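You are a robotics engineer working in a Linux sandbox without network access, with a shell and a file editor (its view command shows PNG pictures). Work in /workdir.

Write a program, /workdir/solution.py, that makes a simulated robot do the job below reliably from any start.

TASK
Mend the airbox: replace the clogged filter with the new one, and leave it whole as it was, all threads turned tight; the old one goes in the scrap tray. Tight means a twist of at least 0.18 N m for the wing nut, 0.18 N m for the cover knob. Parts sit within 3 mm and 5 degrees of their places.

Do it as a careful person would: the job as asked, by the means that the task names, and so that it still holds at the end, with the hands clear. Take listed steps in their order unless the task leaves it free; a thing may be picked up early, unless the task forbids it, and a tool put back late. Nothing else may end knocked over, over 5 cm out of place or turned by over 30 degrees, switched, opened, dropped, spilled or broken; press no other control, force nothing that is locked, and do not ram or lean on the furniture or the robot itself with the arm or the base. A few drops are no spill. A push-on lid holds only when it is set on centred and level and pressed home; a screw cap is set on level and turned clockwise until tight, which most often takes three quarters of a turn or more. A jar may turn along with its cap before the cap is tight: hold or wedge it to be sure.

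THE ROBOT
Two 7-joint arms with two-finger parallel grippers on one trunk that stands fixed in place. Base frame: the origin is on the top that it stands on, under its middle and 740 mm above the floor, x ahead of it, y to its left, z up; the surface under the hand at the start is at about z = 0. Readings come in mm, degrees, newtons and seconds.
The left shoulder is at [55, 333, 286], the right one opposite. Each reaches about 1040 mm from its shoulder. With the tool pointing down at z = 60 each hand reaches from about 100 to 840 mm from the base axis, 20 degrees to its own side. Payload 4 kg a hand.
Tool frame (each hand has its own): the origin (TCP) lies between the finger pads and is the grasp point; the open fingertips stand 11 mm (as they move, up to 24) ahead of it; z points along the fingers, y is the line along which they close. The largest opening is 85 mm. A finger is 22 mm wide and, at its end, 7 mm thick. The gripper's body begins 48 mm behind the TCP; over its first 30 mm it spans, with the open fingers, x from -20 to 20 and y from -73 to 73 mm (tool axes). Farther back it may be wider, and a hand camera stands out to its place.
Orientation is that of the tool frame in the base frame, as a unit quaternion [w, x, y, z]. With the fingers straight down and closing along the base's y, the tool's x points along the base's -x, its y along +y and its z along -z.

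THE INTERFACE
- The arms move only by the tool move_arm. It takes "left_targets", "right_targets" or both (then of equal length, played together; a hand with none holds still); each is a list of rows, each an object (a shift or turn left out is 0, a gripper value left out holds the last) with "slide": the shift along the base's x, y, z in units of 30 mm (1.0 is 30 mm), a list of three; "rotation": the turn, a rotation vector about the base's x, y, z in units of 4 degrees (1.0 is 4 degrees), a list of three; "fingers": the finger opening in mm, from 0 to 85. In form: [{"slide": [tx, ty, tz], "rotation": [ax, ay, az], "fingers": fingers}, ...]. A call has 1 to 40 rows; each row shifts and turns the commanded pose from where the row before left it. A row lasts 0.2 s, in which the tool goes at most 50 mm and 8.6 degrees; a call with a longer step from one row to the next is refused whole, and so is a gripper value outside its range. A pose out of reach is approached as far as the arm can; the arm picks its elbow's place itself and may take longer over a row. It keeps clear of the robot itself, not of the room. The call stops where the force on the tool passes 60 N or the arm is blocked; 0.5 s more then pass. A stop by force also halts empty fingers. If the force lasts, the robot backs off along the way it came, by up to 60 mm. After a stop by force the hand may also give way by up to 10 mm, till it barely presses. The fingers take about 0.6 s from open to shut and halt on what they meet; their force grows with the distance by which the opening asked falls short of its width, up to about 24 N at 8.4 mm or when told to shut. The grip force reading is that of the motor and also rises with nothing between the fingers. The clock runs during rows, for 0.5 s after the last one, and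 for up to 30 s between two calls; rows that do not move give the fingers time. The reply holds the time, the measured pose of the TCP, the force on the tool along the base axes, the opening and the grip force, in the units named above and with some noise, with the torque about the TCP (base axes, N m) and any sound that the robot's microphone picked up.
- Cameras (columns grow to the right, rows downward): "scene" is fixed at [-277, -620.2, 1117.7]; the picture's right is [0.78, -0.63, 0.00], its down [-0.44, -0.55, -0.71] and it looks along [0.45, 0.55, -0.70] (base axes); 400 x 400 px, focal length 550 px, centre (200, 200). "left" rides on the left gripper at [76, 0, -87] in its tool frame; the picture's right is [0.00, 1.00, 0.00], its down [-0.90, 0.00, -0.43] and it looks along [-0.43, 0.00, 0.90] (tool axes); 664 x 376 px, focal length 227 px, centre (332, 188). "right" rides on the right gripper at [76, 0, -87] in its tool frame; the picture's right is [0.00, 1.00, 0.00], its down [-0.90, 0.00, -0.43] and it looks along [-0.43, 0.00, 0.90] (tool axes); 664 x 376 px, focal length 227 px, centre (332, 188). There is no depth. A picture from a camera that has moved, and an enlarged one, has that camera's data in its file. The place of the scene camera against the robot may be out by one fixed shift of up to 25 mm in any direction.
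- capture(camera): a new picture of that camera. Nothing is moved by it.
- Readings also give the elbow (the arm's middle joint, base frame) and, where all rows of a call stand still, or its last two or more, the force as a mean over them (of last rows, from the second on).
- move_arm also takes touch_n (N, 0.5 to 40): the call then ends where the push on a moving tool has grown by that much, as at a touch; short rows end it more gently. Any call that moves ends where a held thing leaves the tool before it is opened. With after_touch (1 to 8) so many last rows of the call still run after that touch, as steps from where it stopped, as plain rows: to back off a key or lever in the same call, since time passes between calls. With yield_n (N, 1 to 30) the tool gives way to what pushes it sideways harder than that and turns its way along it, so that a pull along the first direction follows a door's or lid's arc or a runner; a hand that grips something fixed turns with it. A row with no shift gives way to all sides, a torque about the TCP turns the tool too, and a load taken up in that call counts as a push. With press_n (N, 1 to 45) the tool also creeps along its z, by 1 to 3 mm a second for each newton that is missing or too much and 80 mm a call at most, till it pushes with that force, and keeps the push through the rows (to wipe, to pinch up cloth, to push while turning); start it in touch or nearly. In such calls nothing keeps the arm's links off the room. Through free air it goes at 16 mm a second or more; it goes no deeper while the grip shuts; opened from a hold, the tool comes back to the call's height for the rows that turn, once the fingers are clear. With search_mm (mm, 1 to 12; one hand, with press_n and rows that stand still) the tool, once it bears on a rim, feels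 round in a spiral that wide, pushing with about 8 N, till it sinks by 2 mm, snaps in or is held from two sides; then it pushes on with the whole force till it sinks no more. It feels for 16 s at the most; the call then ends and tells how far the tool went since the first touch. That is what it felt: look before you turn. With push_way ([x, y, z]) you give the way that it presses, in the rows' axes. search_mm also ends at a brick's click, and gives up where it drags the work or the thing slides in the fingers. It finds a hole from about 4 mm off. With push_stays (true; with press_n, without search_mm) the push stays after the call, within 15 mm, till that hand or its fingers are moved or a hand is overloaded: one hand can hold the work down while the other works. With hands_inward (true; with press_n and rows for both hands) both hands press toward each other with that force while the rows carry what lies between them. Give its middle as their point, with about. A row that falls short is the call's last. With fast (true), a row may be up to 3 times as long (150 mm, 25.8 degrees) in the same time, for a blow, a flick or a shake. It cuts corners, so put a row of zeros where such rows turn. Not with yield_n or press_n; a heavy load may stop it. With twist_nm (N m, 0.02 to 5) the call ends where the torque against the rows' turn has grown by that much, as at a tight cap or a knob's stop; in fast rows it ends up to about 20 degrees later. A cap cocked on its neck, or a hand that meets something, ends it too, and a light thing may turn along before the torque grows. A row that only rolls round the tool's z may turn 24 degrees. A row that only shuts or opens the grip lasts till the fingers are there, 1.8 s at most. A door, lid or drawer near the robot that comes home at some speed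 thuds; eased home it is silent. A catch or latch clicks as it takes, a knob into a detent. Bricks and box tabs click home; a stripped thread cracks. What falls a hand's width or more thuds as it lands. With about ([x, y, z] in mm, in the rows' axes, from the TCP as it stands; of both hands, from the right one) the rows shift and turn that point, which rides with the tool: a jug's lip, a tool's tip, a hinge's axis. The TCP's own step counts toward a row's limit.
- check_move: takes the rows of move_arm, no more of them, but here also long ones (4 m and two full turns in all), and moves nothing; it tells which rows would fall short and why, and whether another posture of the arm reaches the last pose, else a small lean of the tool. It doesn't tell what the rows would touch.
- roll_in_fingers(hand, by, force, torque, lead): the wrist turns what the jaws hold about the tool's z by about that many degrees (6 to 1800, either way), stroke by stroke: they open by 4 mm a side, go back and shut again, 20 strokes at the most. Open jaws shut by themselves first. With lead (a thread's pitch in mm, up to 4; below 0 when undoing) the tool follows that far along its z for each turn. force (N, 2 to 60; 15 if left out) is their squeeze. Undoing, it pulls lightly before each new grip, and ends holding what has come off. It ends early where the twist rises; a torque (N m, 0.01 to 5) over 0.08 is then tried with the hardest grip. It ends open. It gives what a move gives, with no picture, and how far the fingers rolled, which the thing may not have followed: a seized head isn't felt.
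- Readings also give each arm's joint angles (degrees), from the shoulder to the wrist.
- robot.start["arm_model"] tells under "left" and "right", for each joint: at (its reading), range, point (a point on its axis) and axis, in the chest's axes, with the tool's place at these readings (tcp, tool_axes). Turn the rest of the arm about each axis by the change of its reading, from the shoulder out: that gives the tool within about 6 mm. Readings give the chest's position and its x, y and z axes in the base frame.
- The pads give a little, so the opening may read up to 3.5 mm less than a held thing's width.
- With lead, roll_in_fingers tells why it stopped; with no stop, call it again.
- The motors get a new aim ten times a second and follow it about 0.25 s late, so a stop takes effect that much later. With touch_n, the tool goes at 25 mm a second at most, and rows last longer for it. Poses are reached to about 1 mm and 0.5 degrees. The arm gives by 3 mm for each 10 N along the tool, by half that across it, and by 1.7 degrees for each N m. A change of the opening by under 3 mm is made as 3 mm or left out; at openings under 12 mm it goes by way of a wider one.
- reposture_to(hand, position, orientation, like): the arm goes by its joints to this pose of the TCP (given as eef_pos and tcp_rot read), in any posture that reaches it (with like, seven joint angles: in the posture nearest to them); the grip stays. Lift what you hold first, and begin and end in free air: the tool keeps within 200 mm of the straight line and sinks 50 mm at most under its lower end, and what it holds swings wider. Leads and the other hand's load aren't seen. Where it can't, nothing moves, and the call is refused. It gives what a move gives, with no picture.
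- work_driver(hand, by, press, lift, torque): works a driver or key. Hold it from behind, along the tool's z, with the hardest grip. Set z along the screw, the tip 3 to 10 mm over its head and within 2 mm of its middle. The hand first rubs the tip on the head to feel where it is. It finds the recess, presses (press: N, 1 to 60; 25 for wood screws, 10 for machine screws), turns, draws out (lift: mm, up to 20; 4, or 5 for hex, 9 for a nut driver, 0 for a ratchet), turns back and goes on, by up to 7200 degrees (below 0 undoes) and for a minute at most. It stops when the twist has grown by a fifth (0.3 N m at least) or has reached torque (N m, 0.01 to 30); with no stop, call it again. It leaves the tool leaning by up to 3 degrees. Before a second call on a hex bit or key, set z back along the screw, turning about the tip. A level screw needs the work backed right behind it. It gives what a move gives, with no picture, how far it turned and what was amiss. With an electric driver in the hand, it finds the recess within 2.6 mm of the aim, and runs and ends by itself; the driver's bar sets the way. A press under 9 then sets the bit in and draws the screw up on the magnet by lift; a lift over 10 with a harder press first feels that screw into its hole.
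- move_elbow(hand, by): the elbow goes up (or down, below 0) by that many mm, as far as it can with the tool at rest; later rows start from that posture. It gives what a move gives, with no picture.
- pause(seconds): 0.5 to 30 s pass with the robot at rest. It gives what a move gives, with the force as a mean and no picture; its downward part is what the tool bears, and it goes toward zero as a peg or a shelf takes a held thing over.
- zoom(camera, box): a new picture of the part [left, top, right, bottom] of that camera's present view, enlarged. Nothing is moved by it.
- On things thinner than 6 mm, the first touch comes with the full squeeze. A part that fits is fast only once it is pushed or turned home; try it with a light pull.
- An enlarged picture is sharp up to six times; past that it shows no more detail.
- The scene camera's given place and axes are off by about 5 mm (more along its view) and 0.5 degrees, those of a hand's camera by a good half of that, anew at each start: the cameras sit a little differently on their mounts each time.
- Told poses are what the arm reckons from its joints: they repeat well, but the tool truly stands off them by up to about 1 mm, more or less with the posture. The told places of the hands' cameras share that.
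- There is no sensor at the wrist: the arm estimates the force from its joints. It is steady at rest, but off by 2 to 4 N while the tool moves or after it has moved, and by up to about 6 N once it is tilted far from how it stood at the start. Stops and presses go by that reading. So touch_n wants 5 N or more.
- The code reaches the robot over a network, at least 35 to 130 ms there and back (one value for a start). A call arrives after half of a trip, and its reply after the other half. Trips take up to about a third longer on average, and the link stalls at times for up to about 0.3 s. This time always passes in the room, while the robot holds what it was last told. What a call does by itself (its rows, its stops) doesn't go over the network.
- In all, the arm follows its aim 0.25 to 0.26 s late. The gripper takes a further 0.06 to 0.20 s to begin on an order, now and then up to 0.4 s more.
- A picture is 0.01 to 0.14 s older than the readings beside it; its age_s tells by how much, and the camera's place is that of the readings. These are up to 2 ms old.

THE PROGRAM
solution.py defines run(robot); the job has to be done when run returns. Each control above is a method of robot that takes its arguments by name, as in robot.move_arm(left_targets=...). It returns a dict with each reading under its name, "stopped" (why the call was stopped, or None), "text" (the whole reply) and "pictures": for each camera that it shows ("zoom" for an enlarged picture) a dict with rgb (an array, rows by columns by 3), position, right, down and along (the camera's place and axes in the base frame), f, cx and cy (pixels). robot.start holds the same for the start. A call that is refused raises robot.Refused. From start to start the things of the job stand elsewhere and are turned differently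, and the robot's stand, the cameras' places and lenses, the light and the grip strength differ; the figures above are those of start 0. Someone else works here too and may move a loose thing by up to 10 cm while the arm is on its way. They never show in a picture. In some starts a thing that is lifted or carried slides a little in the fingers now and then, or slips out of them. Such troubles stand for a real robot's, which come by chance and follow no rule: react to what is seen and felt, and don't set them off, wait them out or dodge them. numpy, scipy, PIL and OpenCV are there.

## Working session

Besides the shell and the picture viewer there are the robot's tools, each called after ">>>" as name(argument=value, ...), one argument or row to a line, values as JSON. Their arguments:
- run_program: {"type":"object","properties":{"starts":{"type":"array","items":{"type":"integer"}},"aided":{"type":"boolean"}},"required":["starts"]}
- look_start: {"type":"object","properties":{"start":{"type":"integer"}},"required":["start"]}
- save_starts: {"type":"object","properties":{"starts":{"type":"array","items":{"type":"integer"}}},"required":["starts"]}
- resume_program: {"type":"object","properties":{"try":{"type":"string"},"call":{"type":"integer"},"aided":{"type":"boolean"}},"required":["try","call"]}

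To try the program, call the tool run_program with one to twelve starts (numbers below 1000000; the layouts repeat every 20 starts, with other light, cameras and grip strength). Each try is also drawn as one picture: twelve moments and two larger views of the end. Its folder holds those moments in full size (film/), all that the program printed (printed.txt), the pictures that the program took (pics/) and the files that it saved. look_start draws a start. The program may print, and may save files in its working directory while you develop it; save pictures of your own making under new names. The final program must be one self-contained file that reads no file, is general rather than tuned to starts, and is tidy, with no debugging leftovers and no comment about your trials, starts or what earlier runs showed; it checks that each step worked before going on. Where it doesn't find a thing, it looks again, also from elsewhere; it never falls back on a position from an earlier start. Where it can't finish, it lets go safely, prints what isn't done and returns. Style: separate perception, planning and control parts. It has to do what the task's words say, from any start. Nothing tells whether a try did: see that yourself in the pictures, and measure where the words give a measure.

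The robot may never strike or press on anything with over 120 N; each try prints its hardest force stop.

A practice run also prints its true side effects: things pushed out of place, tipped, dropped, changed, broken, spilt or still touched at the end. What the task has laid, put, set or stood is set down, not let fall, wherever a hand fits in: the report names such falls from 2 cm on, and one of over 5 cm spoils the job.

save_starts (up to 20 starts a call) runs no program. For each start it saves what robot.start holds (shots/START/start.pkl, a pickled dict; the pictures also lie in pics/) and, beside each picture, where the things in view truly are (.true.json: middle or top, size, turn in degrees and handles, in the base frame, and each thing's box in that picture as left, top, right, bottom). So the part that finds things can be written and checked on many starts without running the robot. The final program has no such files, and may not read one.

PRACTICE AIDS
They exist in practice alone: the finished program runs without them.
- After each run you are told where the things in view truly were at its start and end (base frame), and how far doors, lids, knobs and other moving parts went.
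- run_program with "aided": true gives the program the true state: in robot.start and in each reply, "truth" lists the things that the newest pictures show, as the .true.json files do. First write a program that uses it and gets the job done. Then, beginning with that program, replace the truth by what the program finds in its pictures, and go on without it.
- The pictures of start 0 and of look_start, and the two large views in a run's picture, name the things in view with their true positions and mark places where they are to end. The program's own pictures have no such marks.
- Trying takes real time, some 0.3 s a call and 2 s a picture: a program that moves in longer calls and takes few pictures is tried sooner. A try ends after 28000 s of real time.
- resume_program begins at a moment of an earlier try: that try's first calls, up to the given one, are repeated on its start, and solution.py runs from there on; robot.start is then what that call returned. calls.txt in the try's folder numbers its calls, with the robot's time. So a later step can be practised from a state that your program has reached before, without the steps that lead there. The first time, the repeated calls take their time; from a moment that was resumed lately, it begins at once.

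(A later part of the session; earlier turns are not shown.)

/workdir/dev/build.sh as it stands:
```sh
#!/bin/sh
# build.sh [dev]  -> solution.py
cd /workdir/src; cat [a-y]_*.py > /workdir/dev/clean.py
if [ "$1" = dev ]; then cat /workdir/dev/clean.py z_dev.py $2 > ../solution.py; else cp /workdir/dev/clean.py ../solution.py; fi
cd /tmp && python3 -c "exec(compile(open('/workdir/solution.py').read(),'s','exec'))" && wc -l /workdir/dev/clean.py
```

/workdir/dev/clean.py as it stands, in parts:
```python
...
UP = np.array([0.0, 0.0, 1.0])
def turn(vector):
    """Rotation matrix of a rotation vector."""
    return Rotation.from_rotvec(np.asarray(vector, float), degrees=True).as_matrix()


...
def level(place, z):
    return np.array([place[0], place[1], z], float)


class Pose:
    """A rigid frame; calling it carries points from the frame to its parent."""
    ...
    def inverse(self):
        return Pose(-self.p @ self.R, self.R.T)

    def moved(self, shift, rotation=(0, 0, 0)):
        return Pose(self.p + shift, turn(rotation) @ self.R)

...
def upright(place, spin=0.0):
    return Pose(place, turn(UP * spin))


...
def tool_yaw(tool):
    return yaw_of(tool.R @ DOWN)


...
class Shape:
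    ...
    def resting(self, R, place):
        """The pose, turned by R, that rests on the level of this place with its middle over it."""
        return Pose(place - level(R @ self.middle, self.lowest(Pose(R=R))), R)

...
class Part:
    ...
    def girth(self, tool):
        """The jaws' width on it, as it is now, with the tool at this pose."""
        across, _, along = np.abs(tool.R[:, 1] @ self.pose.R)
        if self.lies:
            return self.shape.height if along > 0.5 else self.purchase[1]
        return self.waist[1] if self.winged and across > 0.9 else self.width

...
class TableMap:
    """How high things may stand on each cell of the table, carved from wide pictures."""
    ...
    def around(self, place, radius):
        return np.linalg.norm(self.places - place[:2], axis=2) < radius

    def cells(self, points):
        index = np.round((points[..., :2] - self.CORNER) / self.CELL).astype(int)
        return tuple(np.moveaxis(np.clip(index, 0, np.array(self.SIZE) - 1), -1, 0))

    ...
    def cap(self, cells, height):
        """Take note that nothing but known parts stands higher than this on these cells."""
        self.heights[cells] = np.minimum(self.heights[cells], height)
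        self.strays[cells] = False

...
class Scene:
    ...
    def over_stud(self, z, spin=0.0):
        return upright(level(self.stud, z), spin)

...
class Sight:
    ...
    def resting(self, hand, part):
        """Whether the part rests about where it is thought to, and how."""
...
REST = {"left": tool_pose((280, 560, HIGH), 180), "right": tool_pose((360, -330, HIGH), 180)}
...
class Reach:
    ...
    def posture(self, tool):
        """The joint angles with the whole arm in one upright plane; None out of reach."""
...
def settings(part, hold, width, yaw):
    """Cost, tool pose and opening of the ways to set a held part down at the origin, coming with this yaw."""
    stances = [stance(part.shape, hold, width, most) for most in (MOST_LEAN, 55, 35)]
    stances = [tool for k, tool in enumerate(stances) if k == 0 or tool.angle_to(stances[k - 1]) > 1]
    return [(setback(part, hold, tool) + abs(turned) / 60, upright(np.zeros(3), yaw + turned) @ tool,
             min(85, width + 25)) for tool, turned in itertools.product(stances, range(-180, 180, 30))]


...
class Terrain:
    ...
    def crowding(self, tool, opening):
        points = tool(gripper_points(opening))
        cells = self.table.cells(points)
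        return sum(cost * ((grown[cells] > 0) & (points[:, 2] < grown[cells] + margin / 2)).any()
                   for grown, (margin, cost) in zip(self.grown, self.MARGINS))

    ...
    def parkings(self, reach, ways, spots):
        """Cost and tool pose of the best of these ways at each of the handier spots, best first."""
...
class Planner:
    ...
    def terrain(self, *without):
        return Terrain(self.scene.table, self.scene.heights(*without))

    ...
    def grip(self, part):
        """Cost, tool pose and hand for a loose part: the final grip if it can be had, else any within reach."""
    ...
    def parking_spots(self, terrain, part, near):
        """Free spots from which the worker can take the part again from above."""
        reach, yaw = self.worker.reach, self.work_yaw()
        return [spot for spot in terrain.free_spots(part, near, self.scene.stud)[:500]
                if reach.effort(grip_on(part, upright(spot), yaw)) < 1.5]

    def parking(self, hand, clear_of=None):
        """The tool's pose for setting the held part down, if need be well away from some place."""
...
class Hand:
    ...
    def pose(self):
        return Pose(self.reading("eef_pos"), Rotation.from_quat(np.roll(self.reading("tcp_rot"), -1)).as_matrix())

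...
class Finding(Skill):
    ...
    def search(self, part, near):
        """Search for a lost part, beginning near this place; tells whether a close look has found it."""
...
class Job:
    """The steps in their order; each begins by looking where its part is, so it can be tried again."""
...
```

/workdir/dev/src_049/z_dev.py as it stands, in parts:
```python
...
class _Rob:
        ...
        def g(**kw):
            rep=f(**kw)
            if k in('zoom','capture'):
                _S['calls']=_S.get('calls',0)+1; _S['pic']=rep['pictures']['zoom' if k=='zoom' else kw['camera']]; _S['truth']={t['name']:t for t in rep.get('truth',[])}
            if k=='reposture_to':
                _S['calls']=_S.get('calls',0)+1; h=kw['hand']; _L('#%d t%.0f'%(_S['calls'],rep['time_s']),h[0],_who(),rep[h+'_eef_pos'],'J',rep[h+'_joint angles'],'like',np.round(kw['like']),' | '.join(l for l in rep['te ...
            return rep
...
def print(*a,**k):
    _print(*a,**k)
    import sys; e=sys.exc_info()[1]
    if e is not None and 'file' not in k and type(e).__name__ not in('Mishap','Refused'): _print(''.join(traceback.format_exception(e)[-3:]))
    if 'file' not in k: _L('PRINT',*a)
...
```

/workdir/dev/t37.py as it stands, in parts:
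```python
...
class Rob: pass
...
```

```bash
cd /workdir; cat dev/lg.sh; cat src/c_parts.py; cat src/f_scene.py
```

```text
#!/bin/sh
# lg.sh run from to
sed -n "$2,$3p" /workdir/runs/$1/log.txt | grep -v "scan.* met 0\.[0-2]\|on_level\|scan.* met 0.0\|NOTICE.* 0 $" | sed 's/ E \[[^]]*\]//; s/pick_up>//; s/take>make_handy>/mh>/; s/ Mz [^ ]* / /; s/col 0.* T/T/; s/col 1.00//; s/recover>//; s/>shift//; s/ \+/ /g; s/the force on the tool//; s/locate>inspect/li/; s/carry_aside/ca/' | if [ -z "$4" ]; then sed 's/ J \[[^]]*\]//; s/ F \[[^]]*\]//'; else cat; fi | cut -c1-${5:-150}


def star(points, outer, inner):
    return [(outer, inner)[k % 2] * heading(180 * k / points)[:2] for k in range(2 * points)]


def fingertip(opening):
    """How far the fingertips stand ahead of the TCP at this opening."""
    return float(np.interp(opening, [20, 36, 50, 58, 70, 85], [24.5, 23.3, 21.2, 19.6, 16.4, 11]))


WING = [(6, 2), (10, 2), (18.3, 10.3), (18.6, 17), (15, 19), (10, 18), (6, 10)]
KNOB_SHAPE = Shape([(3, 0), (8.8, 0), (8.8, 12), (0, 12), (0, 10), (3, 10)],
                   [Prism(star(10, 18.55, 15.85), 11, 22.9)], period=36)
COVER_SHAPE = Shape([(37.8, 0), (41, 0), (41, 56), (27, 66), (27, 86), (25, 88), (3.7, 88),
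                     (3.7, 86), (24, 86), (24, 64.5), (37.8, 53.8)])
NUT_SHAPE = Shape([(4.3, 0), (8, 0), (7.05, 9), (4.3, 9)],
                  [Prism([(side * x, z) for x, z in WING], -1.6, 1.6, (0, 2, 1)) for side in (1, -1)],
                  period=180)
RETAINER_SHAPE = Shape([(5.2, 0), (26.05, 0), (26.05, 2), (12, 2), (12, 11), (5.2, 11)])
FILTER_SHAPE = Shape([(13.25, 0), (29, 0), (29, 3.5), (28, 3.5), (28, 46.5), (29, 46.5), (29, 49.7),
                      (13.25, 50)])
STUD_SHAPE = Shape([(0, -98), (3, -98), (3, -42), (4.1, -42), (4.1, -28.6), (2.6, -28.6), (2.6, -14.5),
                    (3, -14.5), (3, -0.6), (2.45, 0), (0, 0)])
TRAY_SHAPE = Shape([(0, 0), (1, 0), (0, 1)],
                   [Prism([(72, -51), (72, 51), (66, 57), (-66, 57), (-72, 51), (-72, -51), (-66, -57),
                           (66, -57)], 28, 30)], period=180)
STUD_TOP = 134.0
TRAY_FLOOR = 4.0
# The airbox from its stud towards the carburettor: from, to, half width and height of plate, pipe and carburettor.
AIRBOX = ((-70, 180, 55, 5), (0, 115, 17, 58), (110, 178, 44, 72))
DISH_RADIUS, DISH_TOP = 48.0, 41.0
VENT_STEP, VENT_HEIGHTS = 22.5, range(14, 26, 2)     # of the ring of vents round the cover's skirt


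@dataclass(eq=False)
class Colour:
    """A colour, measured against the table's grey."""
    redness: tuple          # range of log(red / green)
    yellowness: tuple       # range of log(green / blue)
    light: float = 0.0      # least brightness
    share: float = 0.15     # how much of a part of this colour has to show it


RED = Colour((0.35, 9), (-0.2, 0.16), share=0.45)
ORANGE = Colour((0.25, 9), (0.17, 9))
BRASS = Colour((-0.1, 0.24), (0.17, 9), share=0.25)
BROWN = Colour((0.07, 0.26), (0.04, 0.22))
GREY = Colour((-0.15, 0.15), (-0.15, 0.15))
STEEL = Colour((-0.15, 0.09), (-0.15, 0.15), share=0.55)
TABLE = Colour((-0.3, 0.3), (-0.3, 0.3), light=0.42)
PALE = Colour((-0.15, 0.15), (-0.15, 0.15), light=1.1)


@dataclass(eq=False)
class Part:
    name: str
    shape: Shape
    colour: Colour
    seat: float = 0.0       # height of its foot in the airbox
    pinch: float = 0.0      # height over its foot at which the pads take it
    bite: float = 0.0       # how far the fingertips reach past that
    width: float = 0.0      # what the jaws then read
    opening: float = 0.0    # opening to come down on it with
    pitch: float = 0.0      # of its thread, if it has one
    thread: float = 0.0     # height of its foot where the thread begins to take
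    deck: float = 0.0       # height of its flat top in the airbox
    rests: tuple = ()       # tilt and roll of the other ways in which it can lie
    waist: tuple = ()       # when it lies: where along its axis the pads take it, and its width there
    brim: tuple = ()        # the same when it stands on its head, if its waist is then out of reach
    recovers: float = 32.0  # the greatest tilt from which it still comes to stand
    overturns: float = 125.0    # the least tilt from which it comes to lie on its head
    pose: Pose = None       # where it was last seen
    lost: bool = False      # whether it has left that place
    fell: bool = False      # whether it came to its place by a fall
    searches: int = 0       # how often it has been searched for in vain
    misses: list = field(default_factory=list)      # where the fingers shut on it in vain

    @property
    def middle(self):
        return self.pose(self.shape.middle)

    @property
    def foot(self):
        return self.shape.lowest(self.pose)

    @property
    def top(self):
        return self.pose(self.shape.points)[:, 2].max()

    @property
    def lies(self):
        return self.pose.tilt > 35

    @property
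    def winged(self):
        return self.shape is NUT_SHAPE

    @property
    def purchase(self):
        """Where along its axis the pads take it as it lies now, and its width there."""
        return self.brim if self.brim and self.pose.tilt > 168 else self.waist

    @property
    def righted(self):
        """Its pose if it stood upright where it is."""
        return self.shape.resting(turn(UP * self.pose.spin), level(self.middle, self.foot))

    def is_doubtful(self, pose):
        """Whether the fingers have twice shut in vain where this pose puts it."""
        return sum(np.linalg.norm(pose(self.shape.middle) - place) < 12 for place in self.misses) > 1

    def girth(self, tool):
        """The jaws' width on it, as it is now, with the tool at this pose."""
        across, _, along = np.abs(tool.R[:, 1] @ self.pose.R)
        if self.lies:
            return self.shape.height if along > 0.5 else self.purchase[1]
        return self.waist[1] if self.winged and across > 0.9 else self.width

    def gape(self, tool):
        """The opening to come down on it with."""
        return self.opening if self.girth(tool) == self.width else min(85, 1.3 * self.girth(tool) + 6)


def make_parts():
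    """Knob, cover, wing nut, retainer, old filter, new filter, tray."""
    as_filter = dict(seat=36, pinch=40, bite=9, width=57.8, opening=82, deck=86, rests=((90, 0),), waist=(36, 57))
    return (Part("cover knob", KNOB_SHAPE, GREY, seat=124, pinch=16, bite=9.5, width=35.3, opening=54, pitch=1.0,
                 thread=129.6, rests=((51, 18), (90, 18), (180, 0)), waist=(17, 36), recovers=20, overturns=102),
            Part("cover", COVER_SHAPE, RED, seat=36, pinch=79, bite=8, width=53.8, opening=76, deck=124,
                 rests=((90, 0), (115, 0), (180, 0)), waist=(79, 54), brim=(10, 82)),
            Part("wing nut", NUT_SHAPE, BRASS, seat=97, pinch=5, bite=3, width=14.6, opening=46, pitch=1.25,
                 thread=104.8, rests=((96, 73), (96, 107), (118, 90), (180, 0)), waist=(14, 36)),
            Part("retainer", RETAINER_SHAPE, STEEL, seat=86, pinch=7, bite=2.5, width=24, opening=42, deck=88,
                 rests=((180, 0), (147, 0)), waist=(1, 52), recovers=76, overturns=90),
            Part("clogged filter", FILTER_SHAPE, BROWN, **as_filter),
            Part("new filter", FILTER_SHAPE, ORANGE, **as_filter),
            Part("scrap tray", TRAY_SHAPE, TABLE))


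class Scene:
    """What is known of the table: its map, the stud's place, and where each part was last seen."""

    def __init__(self):
        self.parts = make_parts()
        self.knob, self.cover, self.nut, self.retainer, self.old, self.new, self.tray = self.parts
        self.table, self.stud = None, None
        self.vent = None        # an angle at which the cover had a vent when it was first seen

    def known(self):
        return [part for part in self.parts if part.pose and not part.lost]

    def over_stud(self, z, spin=0.0):
        return upright(level(self.stud, z), spin)

    def on_stud(self, pose):
        return apart(pose.p, self.stud) < 10.5 and pose.p[2] > 25 and pose.tilt < 35

    def is_fitted(self, part):
        """Whether the part sits squarely on its seat, or has begun on its thread."""
        highest = part.thread - 0.8 if part.pitch else part.seat + 1.5
        return apart(part.pose.p, self.stud) < 2.5 and part.pose.tilt < 4 and 25 < part.pose.p[2] < highest

    def is_aside(self, part):
        """Whether the part rests on the table, clear of the airbox and the tray."""
        taken = [self.stud] + [other.pose.p for other in self.known() if other is self.tray]
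        return part.foot <= 15 and all(apart(part.middle, place) >= 70 + part.shape.radius for place in taken)

    def rules_out(self, part, pose):
        """Whether a part at this pose would hover beside the stack, or have the stud run through it."""
        if part.shape.lowest(pose) > 80 and apart(pose(part.shape.middle), self.stud) > FILTER_SHAPE.radius:
            return True
        outline = cv2.convexHull(pose(part.shape.points)[:, :2].astype(np.float32))
        return pose.tilt > 35 and cv2.pointPolygonTest(outline, self.stud[:2].tolist(), True) > 4

    def in_tray(self, part):
        x, y, z = self.tray.pose.inverse()(part.middle)
        return abs(x) < 50 and abs(y) < 35 and z < 40

    def screens(self, part, place):
        """The bodies that may hide some of the part if its middle is at this place."""
        return [(STUD_SHAPE, Pose(self.stud))] + [
            (other.shape, other.pose) for other in self.known()
            if other is not part and other.middle[2] > place[2] and apart(other.middle, place) < 90]

    def heights(self, *without, strays=True):
        """The table's map with the stud on it, and all known parts but these."""
        table = self.table
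        heights = np.maximum(table.heights, table.stray_heights() * strays)
        heights[table.around(self.stud, 10)] = STUD_TOP
        for part in (part for part in self.known() if part not in without):
            points = part.pose(part.shape.points)
            corners = cv2.convexHull(np.column_stack(table.cells(points)[::-1]).astype(np.int32))
            stroke = 1 if part is self.tray else cv2.FILLED
            cells = cv2.drawContours(np.zeros(table.SIZE, np.uint8), [corners], 0, 1, stroke) > 0
            heights[cells] = np.maximum(heights[cells], points[:, 2].max())
        return heights

    def chart(self, views, shoulders):
        """Make the map from wide pictures in which the cover and the new filter have been spotted."""
        table = TableMap(views)
        self.tray.pose = find_tray(views, table, self.tray)
        missing = [part.name for part in (self.cover, self.new, self.tray) if part.pose is None]
        if missing:
            raise Mishap("found no " + " and no ".join(missing))
        if self.stud is None:
            self.stud = level(self.cover.middle, STUD_TOP)
            self.knob.pose = self.over_stud(self.knob.seat)
        for part in self.known():
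            if part.foot < 10:
                table.cap(table.around(part.middle, part.shape.radius + 20), TRAY_FLOOR * (part is self.tray))
        table.outline_airbox(self.stud)
        table.fill_hollows()
        table.add_overhangs(self.stud)
        table.outline_robot(shoulders)
        self.table = table


class Sight:
    """Brings the scene up to date from pictures that a hand takes from where it is."""

    def __init__(self, scene, worker):
        self.scene, self.worker = scene, worker

    @staticmethod
    def spot(hand, view, part, z):
        """Look more closely at what might be the part, standing at height z, in a wide picture."""
        shape = part.shape
        for place in likely_places(view, part, z + shape.middle[2], view.coloured(part.colour))[:8]:
            closer = hand.look(place, 1.5 * shape.bound + 15)
            merit, pose = fit_roughly(closer, part, upright(level(place, z)), 0.5 * shape.bound + 12)
            if merit > LEAST_MERIT:
                return upright(level(pose.p, z))
        return None

    def note_strays(self, hand):
        """Note what lies below the hand that was not there before."""
        table = self.scene.table
        known = cv2.dilate(self.scene.heights(hand.load, strays=False), disc(15 / table.CELL))
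        table.notice(hand.look(), table.around(hand.aim.p, 110), known, hand.pose(hand.load_points))

    def on_stud(self, part):
        """Whether the part sits on the stud, and how."""
        scene, shape = self.scene, part.shape
        heights = np.linspace(part.seat, part.thread, 3) if part.pitch else [part.seat]
        poses = [scene.over_stud(z, spin) for z in heights for spin in spins(part, 6)]
        view = self.worker.look(level(scene.stud, part.seat + shape.height * 0.7), shape.radius + 18)
        others = scene.screens(part, poses[0](shape.middle))
        pose = recognise(view, part, poses, 4, others)
        if pose and part.pitch and scene.on_stud(pose):
            pose = on_axis(view, part, pose, scene.stud, others)
        elif pose and abs(pose.p[2] - part.seat) < 2:
            pose = self.by_vents(view, part, on_level(view, part, pose, part.seat, others))
        elif pose and abs(pose.p[2] - part.seat) > 8:
            pose = None
        part.pose, part.lost = pose or part.pose, pose is None
        return not part.lost

    def snagged(self, part):
        """Whether the part hangs on the stud above its seat, and how."""
        scene = self.scene
        middle = level(scene.stud, part.seat + 15) + part.shape.middle
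        view = self.worker.look(middle, part.shape.radius + 30)
        merit, pose = fit_snagged(view, part, scene.stud, scene.screens(part, middle))
        if merit > FAIR_MERIT and scene.on_stud(pose) and not part.is_doubtful(pose):
            part.pose, part.lost = pose, False
        return not part.lost

    def resting(self, hand, part):
        """Whether the part rests about where it is thought to, and how."""
        place = level(part.middle, part.foot if part.foot > 25 else 1.0)
        view, others = hand.look(part.middle, part.shape.bound + 22), self.scene.screens(part, part.middle)
        merit, pose = fit_resting(view, part, place, 18, others)
        part.lost = merit < LEAST_MERIT or self.scene.rules_out(part, pose)
        if part.lost:
            return False
        foot = part.shape.lowest(pose)
        floor = min((0.0, TRAY_FLOOR), key=lambda z: abs(z - foot))
        if abs(foot - floor) < 2:
            pose = on_level(view, part, pose, pose.p[2] + floor - foot, others)
        part.pose = pose
        self.scene.table.mark_strays(part.middle, part.shape.bound + 10, False)
        return True

    def in_hand(self, hand):
        """Measure how the held part sits in the fingers; tells where that puts it."""
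        part, tool = hand.load, hand.pose
        part.pose = expected = tool @ hand.hold
        turns = np.arange(-30, 31, 6) if part.shape.period else [0]
        view = hand.look(expected(part.shape.middle * 1.4), part.shape.radius + 20)
        others, pinch = [(STUD_SHAPE, Pose(self.scene.stud))], Pose(expected(UP * part.pinch))
        for pivots in ((0,), (-8, 8, -16, 16), (-24, 24, -32, 32)):
            swung = [pinch.moved(0, tool.R[:, 1] * a) @ pinch.inverse() @ expected for a in pivots]
            poses = [pose.moved(-UP * drop, pose.axis * a) for pose in swung for drop in (0, 5, 10, 15) for a in turns]
            pose = recognise(view, part, poses, 4, others, tilt=3)
            if pose:
                break
        if pose is None:
            raise Mishap("it is not to be seen in the fingers")
        if np.linalg.norm(np.cross(pose.axis, expected.axis)) < 0.025 and abs(pose.p[2] - expected.p[2]) < 1.2:
            straight = expected.moved(pose.p - expected.p, UP * wrap(pose.spin - expected.spin))
            pose = on_level(view, part, straight, expected.p[2], others)
        part.pose = self.by_vents(view, part, pose)
        hand.hold = tool.inverse() @ part.pose
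        return part.pose

    def by_vents(self, view, part, pose):
        """The pose with its turn put right by the vents, if the part is the cover."""
        scene = self.scene
        angle = vent_angle(view, pose) if part is scene.cover else None
        if angle is None:
            return pose
        if scene.vent is None:
            scene.vent = angle
        return pose @ upright(np.zeros(3), wrap(angle - scene.vent, VENT_STEP))

    def tray_shift(self, hand):
        """How far the tray, below the loaded hand, stands from where it was thought to."""
        tray, believed = self.scene.tray, self.scene.tray.pose
        poses = [believed.moved(0, UP * spin) for spin in (-6, -3, 0, 3, 6)]
        seen = recognise(hand.look(), tray, poses, 28, [(hand.load.shape, hand.pose @ hand.hold)])
        tray.pose = seen and upright(level(seen.p, 0), seen.spin)
        if seen is None:
            self.scene.table.mark_strays(believed.p, 150, True)
            raise Mishap("the tray is not where it was")
        return tray.pose.p - believed.p

    def scan(self, hand, part, near):
        """Merit and pose of the likeliest sight of a lost part, trying first what lies near this place."""
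        scene, shape, view = self.scene, part.shape, hand.look()
        eye, middle, heights = view.camera.p, min(shape.middle[2], shape.radius), scene.heights(strays=False)

        def in_the_open(point):
            near_side = point + shape.radius * unit(level(eye - point, 0))
            return scene.table.in_sight(eye, np.array([point, near_side]), heights).any()

        places, covered = [], ~bare_table(view)     # glare may wash a colour out, so all that stands out is tried
        masks = [view.coloured(part.colour), covered, bulges(view, covered, 1.6 * shape.bound)]
        for mask in masks[part.colour in (GREY, STEEL):]:
            patches = sorted(likely_places(view, part, middle, mask), key=lambda place: apart(place, near))
            places += [level(place, 1) for place in patches if in_the_open(level(place, shape.height + 12))
                       and all(apart(place, other) > 15 for other in places)][:8]
        if apart(eye, near) < 150:
            deck = max([other.deck for other in scene.known() if scene.on_stud(other.pose)] + [DISH_TOP - 5])
            places += [level(scene.stud, deck)] + scene.table.low_places(near, 50)[:10]
        fits = [(0.0, None)]
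        for place in places:
            centre = place + UP * middle
            if not view.shows(view.project(centre), 12) or view.behind_fingers(centre[None])[0]:
                continue
            closer = hand.look(centre, shape.bound + 44)
            merit, pose = fit_resting(closer, part, place, 40, scene.screens(part, centre))
            seen = pose and (place[2] > 25 or in_the_open(pose(shape.middle) + 20 * UP))
            if seen and not scene.rules_out(part, pose):
                fits.append((min(merit, FAIR_MERIT) if part.is_doubtful(pose) else merit, pose))
            if fits[-1][0] > FAIR_MERIT:
                break
        return likeliest(fits)
```

```bash
cd /workdir; wc -l runs/053_start277/log.txt; grep -n "PRINT" runs/053_start277/log.txt | cut -c1-160; n=$(grep -n "something lies where" runs/053_start277/log.txt | head -1 | cut -d: -f1); dev/lg.sh 053_start277 $((n-50)) $((n+25)) "" 190
```

```text
950 runs/053_start277/log.txt
1:PRINT at [419.6 -32.1 309.1] 46.4
74:PRINT take off the retainer: it is nowhere to be seen
162:PRINT take off the retainer: the hand met something on its way down
218:PRINT take off the retainer: the fingers met something on their way down
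351:PRINT take off the retainer: something lies where it was to stand
363:PRINT clearing the right hand: the hand met something on its way down
432:PRINT take off the retainer: it is nowhere to be seen
558:PRINT take off the retainer: it is nowhere to be seen
678:PRINT take off the retainer: it is nowhere to be seen
787:PRINT take off the retainer: it is nowhere to be seen
828:PRINT take off the retainer: it is nowhere to be seen
939:PRINT take off the retainer: it is nowhere to be seen
950:PRINT left ['take off the retainer', 'put the clogged filter in the scrap tray', 'put on the new filter', 'put on the retainer', 'put on the wing nut', 'put
#298 t1241 r take_off>mh><genexpr>>clear_hindrance>ca>park>set_down>feel_down>rise 11 [ 459.7 -187.5 51.5] yaw 75 w 58.1 stopped in row 10 (right hand):  changed by as much as was asked; the
#299 t1242 r take_off>mh><genexpr>>clear_hindrance>ca>park>set_down>feel_down>rise 1 [ 460.1 -187.5 51.5] yaw 75 w 58.1 
#300 t1243 r take_off>mh><genexpr>>clear_hindrance>ca>park>set_down>feel_down>rise 1 [ 459.7 -188. 51.6] yaw 75 w 58.1 
#301 t1245 r take_off>mh><genexpr>>clear_hindrance>ca>park>set_down>release>fingers 3 [ 459.7 -187.9 51.4] yaw 75 w 82.3 
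#302 t1246 r take_off>mh><genexpr>>clear_hindrance>ca>park>set_down>rise 3 [ 459.8 -188.1 92.9] yaw 75 w 82.3 
#303 t1248 r take_off>mh>li>travel>rise 5 [ 459.9 -187.9 292.1] yaw 75 w 82.3 
#304 t1251 r take_off>mh>li>travel>cross 11 [399.6 3.9 291.8] yaw 161 w 42.5 
#305 t1254 r take_off>mh>li>travel>cross 10 [344.2 177.3 291.4] yaw -121 w 42.5 
#306 t1255 r take_off>mh>li>travel>move 3 [344.2 177. 179.1] yaw -121 w 42.5 
#308 t1256 r take_off>mh>li>travel>cross 2 [344. 177.4 123.8] yaw -121 w 42.5 
#309 t1258 r take_off>mh>li>travel>move 1 [344.1 177.2 120.4] yaw -121 w 42.5 
 v135 fit_resting take_off>mh>li>resting retainer met 0.63 [344.68 177.3 5.83] tilt 179.5 spin 1 T [345.0, 177.0, 6.0] [0.0, 11.0] -36.0 180 2.1s
#311 t1261 r take_off>mh>ca>grasp>travel>rise 1 [344.1 177.6 142.8] yaw -121 w 42.5 
#312 t1264 r take_off>mh>ca>grasp>travel>cross 8 [348.3 175.6 143.1] yaw -73 w 73.3 
#313 t1266 r take_off>mh>ca>grasp>travel>cross 7 [350.7 174.8 143.3] yaw -31 w 73.3 
#314 t1266 r take_off>mh>ca>grasp>travel>move 2 [351.1 174.7 65.7] yaw -31 w 73.7 
#315 t1267 r take_off>mh>ca>grasp>move 1 [350.5 174.2 65.5] yaw -31 w 73.3 
#316 t1270 r take_off>mh>ca>grasp>feel_down>rise 11 [349.7 174.3 23.9] yaw -31 w 73.3 
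#317 t1272 r take_off>mh>ca>grasp>close>fingers 3 [349.7 174.3 24. ] yaw -31 w 51.5 
#318 t1273 r take_off>mh>ca>rise 3 [350. 174.5 35.7] yaw -31 w 51.5 
 v136 recognise take_off>mh>ca>in_hand retainer met [0.59, 0.58, 0.27] [345.35 177.78 22.95] tilt 179.2 spin -69 T [345.0, 178.0, 17.0] [12.0, 23.0] -36.0 180 0.4s
#320 t1279 r take_off>mh>ca>park>travel>rise 7 [350.1 174.2 173. ] yaw -31 w 51.5 
#321 t1282 r take_off>mh>ca>park>travel>cross 9 [386.6 177.9 173.3] yaw -31 w 51.5 
#322 t1286 r take_off>mh>ca>park>travel>feel_down>rise 20 [386.2 178.1 95.2] yaw -31 w 51.5 
#324 t1287 r take_off>mh>ca>park>set_down>rise 2 [388. 180.9 82.7] yaw -30 w 51.5 
 v138 recognise take_off>mh>ca>park>set_down>in_hand retainer met [0.6, 0.21, 0.1] [395.77 176.97 72.33] tilt 113.9 spin -50 T [401.0, 174.0, 70.0] [42.0, 98.0] -43.0 111 0.3s
#326 t1289 r take_off>mh>ca>park>set_down>feel_down>rise 11 [388.3 181.7 80.7] yaw -30 w 51.5 stopped in row 3 (right hand):  changed by as much as was asked; the commanded pose now lies on 
#327 t1290 r take_off>mh>ca>park>set_down>feel_down>rise 1 [388.3 181.7 80.4] yaw -30 w 51.5 
#328 t1291 r take_off>mh>ca>park>set_down>feel_down>rise 1 [388.2 181.8 80.7] yaw -30 w 51.5 
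#329 t1292 r take_off>mh>ca>park>set_down>rise 3 [387.7 181.8 88.4] yaw -30 w 51.5 
 v139 recognise take_off>mh>ca>park>set_down>in_hand retainer met [0.6, 0.12, 0.11] [395.43 177.86 77.52] tilt 114.2 spin -49 T [400.0, 174.0, 76.0] [47.0, 104.0] -43.0 112 0.3s
#331 t1294 r take_off>mh>ca>park>set_down>feel_down>rise 17 [387.9 181.8 81. ] yaw -30 w 51.5 stopped in row 4 (right hand):  changed by as much as was asked; the commanded pose now lies on 
#332 t1294 r take_off>mh>ca>park>set_down>feel_down>rise 1 [388.4 181.8 79.6] yaw -29 w 51.5 
#333 t1296 r take_off>mh>ca>park>set_down>feel_down>rise 14 [387.3 182.6 79. ] yaw -30 w 51.5 stopped in row 3 (right hand):  changed by as much as was asked; the commanded pose now lies on 
#334 t1296 r take_off>mh>ca>park>set_down>feel_down>rise 1 [387.6 182.5 79.1] yaw -30 w 51.5 
#335 t1297 r take_off>mh>ca>park>set_down>feel_down>rise 1 [387.7 182.4 79.6] yaw -30 w 51.5 
#336 t1298 r take_off>mh>ca>park>set_down>rise 3 [388.1 181.1 85.5] yaw -30 w 51.5 
 v140 recognise take_off>mh>ca>park>set_down>in_hand retainer met [0.64, 0.13, 0.07] [395.98 177.42 74.59] tilt 114.7 spin -49 T [401.0, 174.0, 73.0] [44.0, 101.0] -43.0 112 0.3s
#338 t1300 r take_off>mh>ca>park>set_down>feel_down>rise 16 [387.9 181.6 80. ] yaw -30 w 51.5 stopped in row 4 (right hand):  changed by as much as was asked; the commanded pose now lies on 
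#339 t1301 r take_off>mh>ca>park>set_down>feel_down>rise 1 [387.9 181.7 79. ] yaw -30 w 51.5 
#340 t1302 r take_off>mh>ca>park>set_down>feel_down>rise 1 [387.9 181.8 79.3] yaw -30 w 51.5 
#341 t1303 r take_off>mh>ca>park>set_down>rise 3 [388.3 181.8 86.3] yaw -30 w 51.5 
PRINT take off the retainer: something lies where it was to stand
#342 t1311 r let_go>unload>park>travel>rise 11 [388.1 181.3 308.2] yaw -30 w 51.5 
#343 t1314 r let_go>unload>park>travel>cross 10 [424.6 102.7 308.6] yaw -38 w 51.5 
#344 t1316 r let_go>unload>park>travel>cross 10 [515.2 -94.7 308.5] yaw -57 w 51.5 
#345 t1319 r let_go>unload>park>travel>cross 9 [ 533.8 -134.3 308.5] yaw -60 w 51.5 
#346 t1319 r let_go>unload>park>travel>cross>move 1 [ 533.5 -134.1 308.1] yaw -60 w 51.5 
#347 t1320 r let_go>unload>park>travel>cross>move 1 [ 533. -136.7 309.5] yaw -61 w 51.5 
#348 t1325 r let_go>unload>park>travel>feel_down>rise 36 [ 532.3 -137.1 237.5] yaw -61 w 51.5 stopped in row 20 (right hand):  changed by as much as was asked; the commanded pose now lies on
#349 t1326 r let_go>unload>park>travel>feel_down>rise 1 [ 533. -136.5 235.3] yaw -61 w 51.5 
#350 t1328 r let_go>unload>park>travel>feel_down>rise 35 [ 532.4 -136.3 212.2] yaw -61 w 51.5 stopped in row 8 (right hand):  changed by as much as was asked; the commanded pose now lies on 
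#351 t1329 r let_go>unload>park>travel>feel_down>rise 1 [ 532.5 -135.8 211.7] yaw -61 w 51.5 
#352 t1329 r let_go>unload>park>travel>feel_down>rise 1 [ 532.6 -136. 211.9] yaw -61 w 51.5 
PRINT clearing the right hand: the hand met something on its way down
#353 t1330 r let_go>withdraw>feel_down>rise 36 [ 532.4 -135.7 211.4] yaw -61 w 51.5 stopped in row 3 (right hand):  changed by as much as was asked; the commanded pose now lies on the row's 
#354 t1331 r let_go>withdraw>feel_down>rise 1 [ 532.5 -135.8 211.4] yaw -61 w 51.5 
#355 t1332 r let_go>withdraw>feel_down>rise 1 [ 532.2 -136.1 211.8] yaw -61 w 51.5 
#356 t1334 r let_go>withdraw>release>fingers 3 [ 532.1 -136.1 211.6] yaw -61 w 67.9 heard: thud
#357 t1335 r let_go>withdraw>fingers 3 [ 532.1 -136.1 211.5] yaw -61 w 76.0 heard: thud
#358 t1336 r let_go>withdraw>rise 1 [ 532.1 -136.1 211.5] yaw -61 w 76.0 
#359 t1338 r let_go>rest>fly>rise 4 [ 532.4 -136.4 368.8] yaw -61 w 85.0 
#360 t1342 r let_go>rest>fly>swing [360.2, -329.9, 419.1] like [ 1. -2. 0. 88. 0. 94. -1.] 
#361 t1344 l let_go>withdraw>fingers 3 [280.2 559.6 419.9] yaw -180 w 85.0 
#362 t1344 l let_go>withdraw>rise 1 [280.2 559.6 419.9] yaw -180 w 85.0 
#363 t1347 r take_off>li>travel>cross 9 [ 455.6 -234.1 358.4] yaw -112 w 42.5 
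#364 t1349 r take_off>li>travel>cross 8 [ 540.3 -149.6 304.7] yaw -51 w 42.5 
 v141 NOTICE take_off>li>note_strays 56 [ 500.36 -106.43]
```

```bash
cd /workdir; cat dev/t13.py | head -40; cat dev/ed.py; sed -n 1,108p src/b_shape.py | grep -n "def "; grep -n "def \|^class " src/f_find.py
```

```text
from vt import *
exec(open('clean.py').read(),ns); globals().update(ns)
def survey_views(run):
    out=[]
    for f in sorted(glob.glob(run+'/v0[0-9]*.pkl')):
        d=pickle.load(open(f,'rb'))
        if d['who'].endswith('survey') and d['f']<260: out.append(view(f[:-4]))
        if 'measure' in d['who']: break
    return out[-4:]
if __name__=='__main__':
  ims=[]
  for k in (17,11,19):
    for v in survey_views(f'/workdir/runs/016_start{k}'):
        im=v.raw[...,::-1].copy(); b=bare_table(v); im[b,1]=np.minimum(255,im[b,1].astype(int)+45); ims.append(im)
  mont(ims,4,s=.66)
def sub(p,*pairs):
    p='/workdir/src/'+p; s=open(p).read()
    for a,b in pairs:
        if isinstance(a,tuple):
            i=s.index(a[0]); j=s.index(a[1],i) if a[1] else len(s); s=s[:i]+b+s[j:]
        else:
            assert s.count(a)==1,(a,s.count(a)); s=s.replace(a,b)
    open(p,'w').write(s)
12:    def __init__(self, corners):
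19:    def holds(self, a, b):
25:    def sides(self):
29:def sample_line(start, end, spacing):
40:    def __init__(self, corners, low, high, order=(0, 1, 2)):
43:    def holds(self, points):
47:    def edges(self, spacing):
59:    def __init__(self, section, prisms=(), period=None):
77:    def holds(self, points):
83:    def lowest(self, pose):
86:    def resting(self, R, place):
90:    def hides(self, points, eye):
97:    def contour(self, eye):
6:def spins(part, step):
12:def colour_share(view, colour, points):
19:def best_fit(view, part, poses, radius, others=(), tilt=0.01, floor=None):
37:def recognise(view, part, poses, radius, others=(), tilt=0.01):
43:def fit_roughly(view, part, pose, radius, others=()):
48:def fit_resting(view, part, place, radius, others=()):
64:def fit_snagged(view, part, stud, others=()):
72:def on_level(view, part, pose, z, others=()):
82:def on_axis(view, part, pose, stud, others=()):
92:def vent_angle(view, pose):
104:def calibrate(views, cover, knob):
119:    def unpack(state):
124:    def arrange(state):
136:def bare_table(view, seeds=None):
148:def bulges(view, mask, radius):
154:def likely_places(view, part, z, mask):
171:class TableMap:
176:    def __init__(self, views):
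190:    def around(self, place, radius):
193:    def cells(self, points):
197:    def outline_airbox(self, stud):
201:        def box(angle, start, end, half):
214:    def outline_robot(self, shoulders):
221:    def fill_hollows(self):
226:    def add_overhangs(self, stud):
236:    def in_sight(self, eye, points, heights):
244:    def cap(self, cells, height):
249:    def low_places(self, near, spacing):
257:    def mark_strays(self, place, radius, covered):
260:    def stray_heights(self):
266:    def notice(self, view, cells, known, load=()):
281:def find_tray(views, table, tray):
```

```bash
cd /workdir; sed -n 171,280p src/f_find.py; cat dev/vt.py | head -40; ls runs/053_start277/n*.pkl | wc -l; grep -n "NOTICE" runs/053_start277/log.txt | awk -F: '$1<365' | cut -c1-150
```

```text
class TableMap:
    """How high things may stand on each cell of the table, carved from wide pictures."""

    CELL, CORNER, SIZE, CEILING = 5.0, np.array([-100.0, -750.0]), (190, 300), 280

    def __init__(self, views):
        self.places = np.moveaxis(np.indices(self.SIZE), 0, -1) * self.CELL + self.CORNER
        self.strays = np.zeros(self.SIZE, bool)     # cells that something has come to lie on since
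        free = np.zeros((self.CEILING // 10, *self.SIZE), bool)
        shown = np.zeros(free.shape, np.uint8)
        for view in views:
            bare = bare_table(view).astype(np.float32)
            for k in range(len(free)):
                pixels = view.project(np.dstack([self.places, np.full(self.SIZE, 10 * k)]))
                free[k] |= view.sample(bare, pixels) > 0.5
                shown[k] += view.shows(pixels)
        self.heights = np.float32(np.where(free.any(0), 10 * free.argmax(0), self.CEILING))
        self.solid = ~free & (shown > 1)            # at every 10 mm of height: where something may well be

    def around(self, place, radius):
        return np.linalg.norm(self.places - place[:2], axis=2) < radius

    def cells(self, points):
        index = np.round((points[..., :2] - self.CORNER) / self.CELL).astype(int)
        return tuple(np.moveaxis(np.clip(index, 0, np.array(self.SIZE) - 1), -1, 0))

    def outline_airbox(self, stud):
        """Put the airbox's true heights in the place of what the pictures leave standing there."""
        x, y = np.moveaxis(self.places - stud[:2], 2, 0)

        def box(angle, start, end, half):
            c, s, _ = heading(angle)
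            return (start < c * x + s * y) & (c * x + s * y < end) & (np.abs(c * y - s * x) < half)

        start, end, half, thickness = AIRBOX[0]
        angles = np.arange(0, 360, 3)
        filled = np.array([(self.heights[box(angle, start, end, half)] > 0).mean() for angle in angles])
        angle = bearing(sum(heading(a) for a in angles[filled > filled.max() - 0.02]))
        self.cap(box(angle, start - 30, end + 30, half + 30), thickness)
        for *extent, height in AIRBOX:
            self.heights[box(angle, *extent)] = height
        self.heights[self.around(stud, DISH_RADIUS)] = DISH_TOP

    def outline_robot(self, shoulders):
        """Put in the foot of the robot's trunk and the columns under its shoulders."""
        trunk = self.around(np.zeros(3), 50)
        self.heights[trunk] = np.maximum(self.heights[trunk], 90)
        for shoulder in shoulders:
            self.heights[self.around(shoulder, 58)] = 420

    def fill_hollows(self):
        """Close the gaps in tall things, where a plain side of theirs may have passed for the table."""
        tall = cv2.morphologyEx(self.heights * (self.heights > 150), cv2.MORPH_CLOSE, disc(60 / self.CELL))
        self.heights = np.maximum(self.heights, tall)

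    def add_overhangs(self, stud):
        """Let tall things beyond the stud lean back as far as the pictures allow; some of these look under them."""
        things = (self.heights > 0) & self.around(stud, 450) & (self.places[..., 0] > stud[0] + 60)
        back = unit(self.places - stud[:2])
        depth = np.max([step * things[self.cells(self.places - step * back)] for step in range(0, 150, 5)], 0)
        layer = things & (self.heights > 80)
        for z in range(80, self.CEILING, 10):
            layer = self.solid[z // 10] & (depth >= z / 2) & (cv2.dilate(np.uint8(layer), disc(4)) > 0)
            self.heights[layer] = np.maximum(self.heights[layer], z + 10)

    def in_sight(self, eye, points, heights):
        """Which points the eye sees past things of these heights."""
        shown = np.ones(len(points), bool)
        for rise in range(6, 280, 6):
            ray = points + (eye - points) * np.minimum(rise / (eye[2] - points[:, 2:]), 1)
            shown &= heights[self.cells(ray)] < ray[:, 2]
        return shown

    def cap(self, cells, height):
        """Take note that nothing but known parts stands higher than this on these cells."""
        self.heights[cells] = np.minimum(self.heights[cells], height)
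        self.strays[cells] = False

    def low_places(self, near, spacing):
        """Places, nearest first, that between them take in the low things a part may have landed on."""
        places, chosen = self.places[(self.heights > 0) & (self.heights < 10) & self.around(near, 4 * spacing)], []
        for place in places[np.argsort(np.linalg.norm(places - near[:2], axis=1))]:
            if all(apart(place, other) > spacing for other in chosen):
                chosen.append(level(place, 2))
        return chosen

    def mark_strays(self, place, radius, covered):
        self.strays[self.around(place, radius)] = covered

    def stray_heights(self):
        """How tall the things on the stray cells may be, judged by their size."""
        labels, count = ndimage.label(self.strays)
        radii = ndimage.maximum(ndimage.distance_transform_edt(self.strays), labels, range(count + 1))
        return np.float32(np.clip(2.2 * self.CELL * np.array(radii), 40, 90)[labels] * self.strays)

    def notice(self, view, cells, known, load=()):
        """Mark those of the cells that a wide picture shows to be covered, past the known heights."""
        points = np.dstack([self.places, np.zeros(self.SIZE)])[cells]
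        pixels = view.project(points)
        shown = view.shows(pixels) & (pixels[:, 1] < view.project(view.tool([16, 0, 26]))[1])
        shown &= (known[cells] == 0) & self.in_sight(view.camera.p, points, known)
        if len(load):
            hull = cv2.convexHull(view.project(load).astype(np.float32))
            shown &= np.array([cv2.pointPolygonTest(hull, tuple(pixel), True) < -12 for pixel in pixels])
        seeds = np.round(pixels[shown]).astype(int)
        self.strays[self.cells(points[shown])] = ~bare_table(view, seeds)[seeds[:, 1], seeds[:, 0]]
        labels = ndimage.label(self.strays)[0]
        self.strays &= np.bincount(labels.ravel())[labels] > 5


# offline helpers
import sys,pickle,glob,cv2,numpy as np
ns={}
def load_src(*names):
    src=''.join(open(f'/workdir/src/{n}.py').read() for n in names); exec(compile(src,'src','exec'),ns); return ns
def pic(path):
    d=pickle.load(open(path+'.pkl','rb'))
    if 'rgb' not in d: d['rgb']=cv2.imread(path+'.png')[...,::-1].copy()
    return d
def view(path,mount=None,w=None):
    d=pic(path); Pose=ns['Pose']
    if 'R' in d: tool=Pose(d['p'],d['R']); w=d['w']
    else:
        Rc=np.column_stack([d['right'],d['down'],d['along']]); Rt=np.column_stack([[0,1,0],[-.903,0,-.43],[-.43,0,.903]])
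        R=Rc@Rt.T; tool=Pose(d['position']-R@[76,0,-87],R); w=w or 85
    v=ns['View'](d,tool,w,mount or (Pose(*d['mount']) if 'mount' in d else Pose()),d.get('grey',np.array([135,128,117.]))); v.raw=d['rgb']; v.truth={t['name']:t for t in (d.get('truth') or [])}; v.name=path
    return v
def overlay(v,items,crop=True,s=1):
    im=np.ascontiguousarray(v.raw[...,::-1]); 
    if s!=1: im=cv2.resize(im,None,fx=s,fy=s,interpolation=cv2.INTER_CUBIC)
    for k,(sh,po) in enumerate(items):
        _,px,n=v.contour(sh,po,[it for j,it in enumerate(items) if j!=k])
        for p in px: cv2.circle(im,tuple(np.round(((p+.5)*s-.5)*8).astype(int)),7,(0,255,0),-1,cv2.LINE_AA,3)
    im=im[::-1,::-1]; h,w=im.shape[:2]
    return np.ascontiguousarray(im[:,(w-h)//2:(w+h)//2] if crop and w>h else im)
def mont(ims,c,name='/workdir/dev/v.png',s=1):
    if s!=1: ims=[cv2.resize(i,None,fx=s,fy=s,interpolation=cv2.INTER_AREA) for i in ims]
    H=max(i.shape[0] for i in ims); W=max(i.shape[1] for i in ims)
    out=np.zeros((H*((len(ims)+c-1)//c),W*c,3),np.uint8)
    for k,i in enumerate(ims): out[k//c*H:k//c*H+i.shape[0],k%c*W:k%c*W+i.shape[1]]=i
    cv2.imwrite(name,out)
18
100:   v075 NOTICE take_off>locate>search>inspect>note_strays 0 
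117:   v077 NOTICE take_off>pick_up>take>make_handy>locate>inspect>note_strays 0 
135:   v091 NOTICE take_off>pick_up>take>make_handy>locate>search>inspect>note_strays 0 
152:   v093 NOTICE take_off>pick_up>take>make_handy>locate>inspect>note_strays 0 
172:   v095 NOTICE take_off>locate>inspect>note_strays 0 
187:   v097 NOTICE take_off>pick_up>take>make_handy>locate>inspect>note_strays 0 
205:   v111 NOTICE take_off>pick_up>take>make_handy>locate>search>inspect>note_strays 0 
225:   v113 NOTICE take_off>locate>inspect>note_strays 0 
239:   v115 NOTICE take_off>pick_up>take>make_handy>locate>inspect>note_strays 0 
259:   v117 NOTICE take_off>pick_up>take>make_handy>locate>inspect>note_strays 0 
270:   v126 NOTICE take_off>pick_up>take>make_handy>locate>search>inspect>note_strays 0 
278:   v128 NOTICE take_off>pick_up>take>make_handy><genexpr>>clear_hindrance>locate>inspect>note_strays 0 
294:   v131 NOTICE take_off>pick_up>take>make_handy><genexpr>>clear_hindrance>carry_aside>park>note_strays 7 [ 391.43 -230.  ]
298:   v132 NOTICE take_off>pick_up>take>make_handy><genexpr>>clear_hindrance>carry_aside>park>note_strays 0 
311:   v134 NOTICE take_off>pick_up>take>make_handy>locate>inspect>note_strays 0 
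329:   v137 NOTICE take_off>pick_up>take>make_handy>carry_aside>park>note_strays 0 
```

```bash
cd /workdir/dev; ./build.sh dev zz_resume.txt; cat > t61.py <<'EOF'
from t37 import *
import base64,zlib,time
def cramped():
    src=open('/workdir/src/zz_resume.txt').read()
    st=pickle.loads(zlib.decompress(base64.b64decode(re.search(r"_STATE=b'([^']*)'",src).group(1))))
    r=Rob(); r.start=start; job=Job(r); sc=job.scene
    sc.table=TableMap([]); sc.table.heights=st['heights']; sc.stud=st['stud']; sc.tray.pose=Pose(*st['tray'])
    sc.old.pose=sc.over_stud(36)
    for p,xy,a in ((sc.knob,(180,89),0),(sc.cover,(220,-50),0),(sc.nut,(220,307),110),(sc.new,(460,-188),0)): p.pose=upright(level(xy,0),a)
    sc.table.cap(sc.table.around(np.array([491,378.]),50),0)
    sc.retainer.pose=sc.retainer.shape.resting(turn(np.array([180.,0,0])),np.array([345,177.,0]))
    for h in job.hands.values(): h.aim=REST[h.side]
    return job
def hold(job,part,hand,tool):
    hand.load,hand.hold,hand.span=part,tool.inverse()@part.pose,part.girth(tool)
    hand.aim=tool.moved(UP*12); hand.readings[hand.side+'_joint angles']=hand.reach.posture(hand.aim); hand.readings[hand.side+'_width']=hand.span
if __name__=='__main__':
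    job=cramped(); sc=job.scene; pl=job.planner; part=sc.retainer
    print('stud',sc.stud,'tray',sc.tray.pose.p)
    t0=time.time(); c,tool,hand=pl.grip(part); print('grip',c,tool.p,tool.tilt,tool_yaw(tool),hand.side,time.time()-t0)
    hold(job,part,hand,tool); ter=pl.terrain(part)
    spots=pl.parking_spots(ter,part,hand.aim.p); print(len(spots),'spots')
    ways=settings(part,hand.hold,hand.span,tool_yaw(hand.aim))
    for k in range(0,len(ways),12):
        o=ter.parkings(hand.reach,ways[k:k+12],spots)
        print('lean %.0f tilt %.0f setback %.1f'%(180-ways[k][1].tilt,(ways[k][1]@hand.hold).tilt,ways[k+6][0]),[(round(c),t.p[:2].round().tolist(),round(ter.crowding(t,77))) for c,t in o[:4]])
    t0=time.time(); g=pl.parking(hand); print('parking',g.p,180-g.tilt,tool_yaw(g),'crowd',ter.crowding(g,77),ter.crowding(g.moved(UP*60),52),time.time()-t0)
    im=cv2.applyColorMap(np.uint8(np.clip(ter.heights,0,255)),cv2.COLORMAP_JET); im=cv2.resize(im,None,fx=4,fy=4,interpolation=cv2.INTER_NEAREST)
    for s in spots: i,j=sc.table.cells(s); cv2.circle(im,(int(j*4+2),int(i*4+2)),2,(255,255,255),-1)
    cv2.imwrite('v.png',im[::-1,::-1])
EOF
python3 t61.py
```

```text
2246 /workdir/dev/clean.py
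stud [282.45777634 212.29140711 134.        ] tray [  98.75000763 -148.75003052    0.        ]
grip 41.97584240869272 [350.27312484 173.95555996  23.67584859] 156.00000000000003 -30.00000000000003 right 0.7463946342468262
20 spots
lean 48 tilt 108 setback 36.3 [(102, [367.0, 158.0], 65), (102, [387.0, 178.0], 65), (102, [407.0, 178.0], 65), (102, [527.0, -102.0], 65)]
parking [386.65914555 177.70234591  35.10056785] 48.0 -30.00000000000003 crowd 65.0 65.0 2.8138082027435303
```

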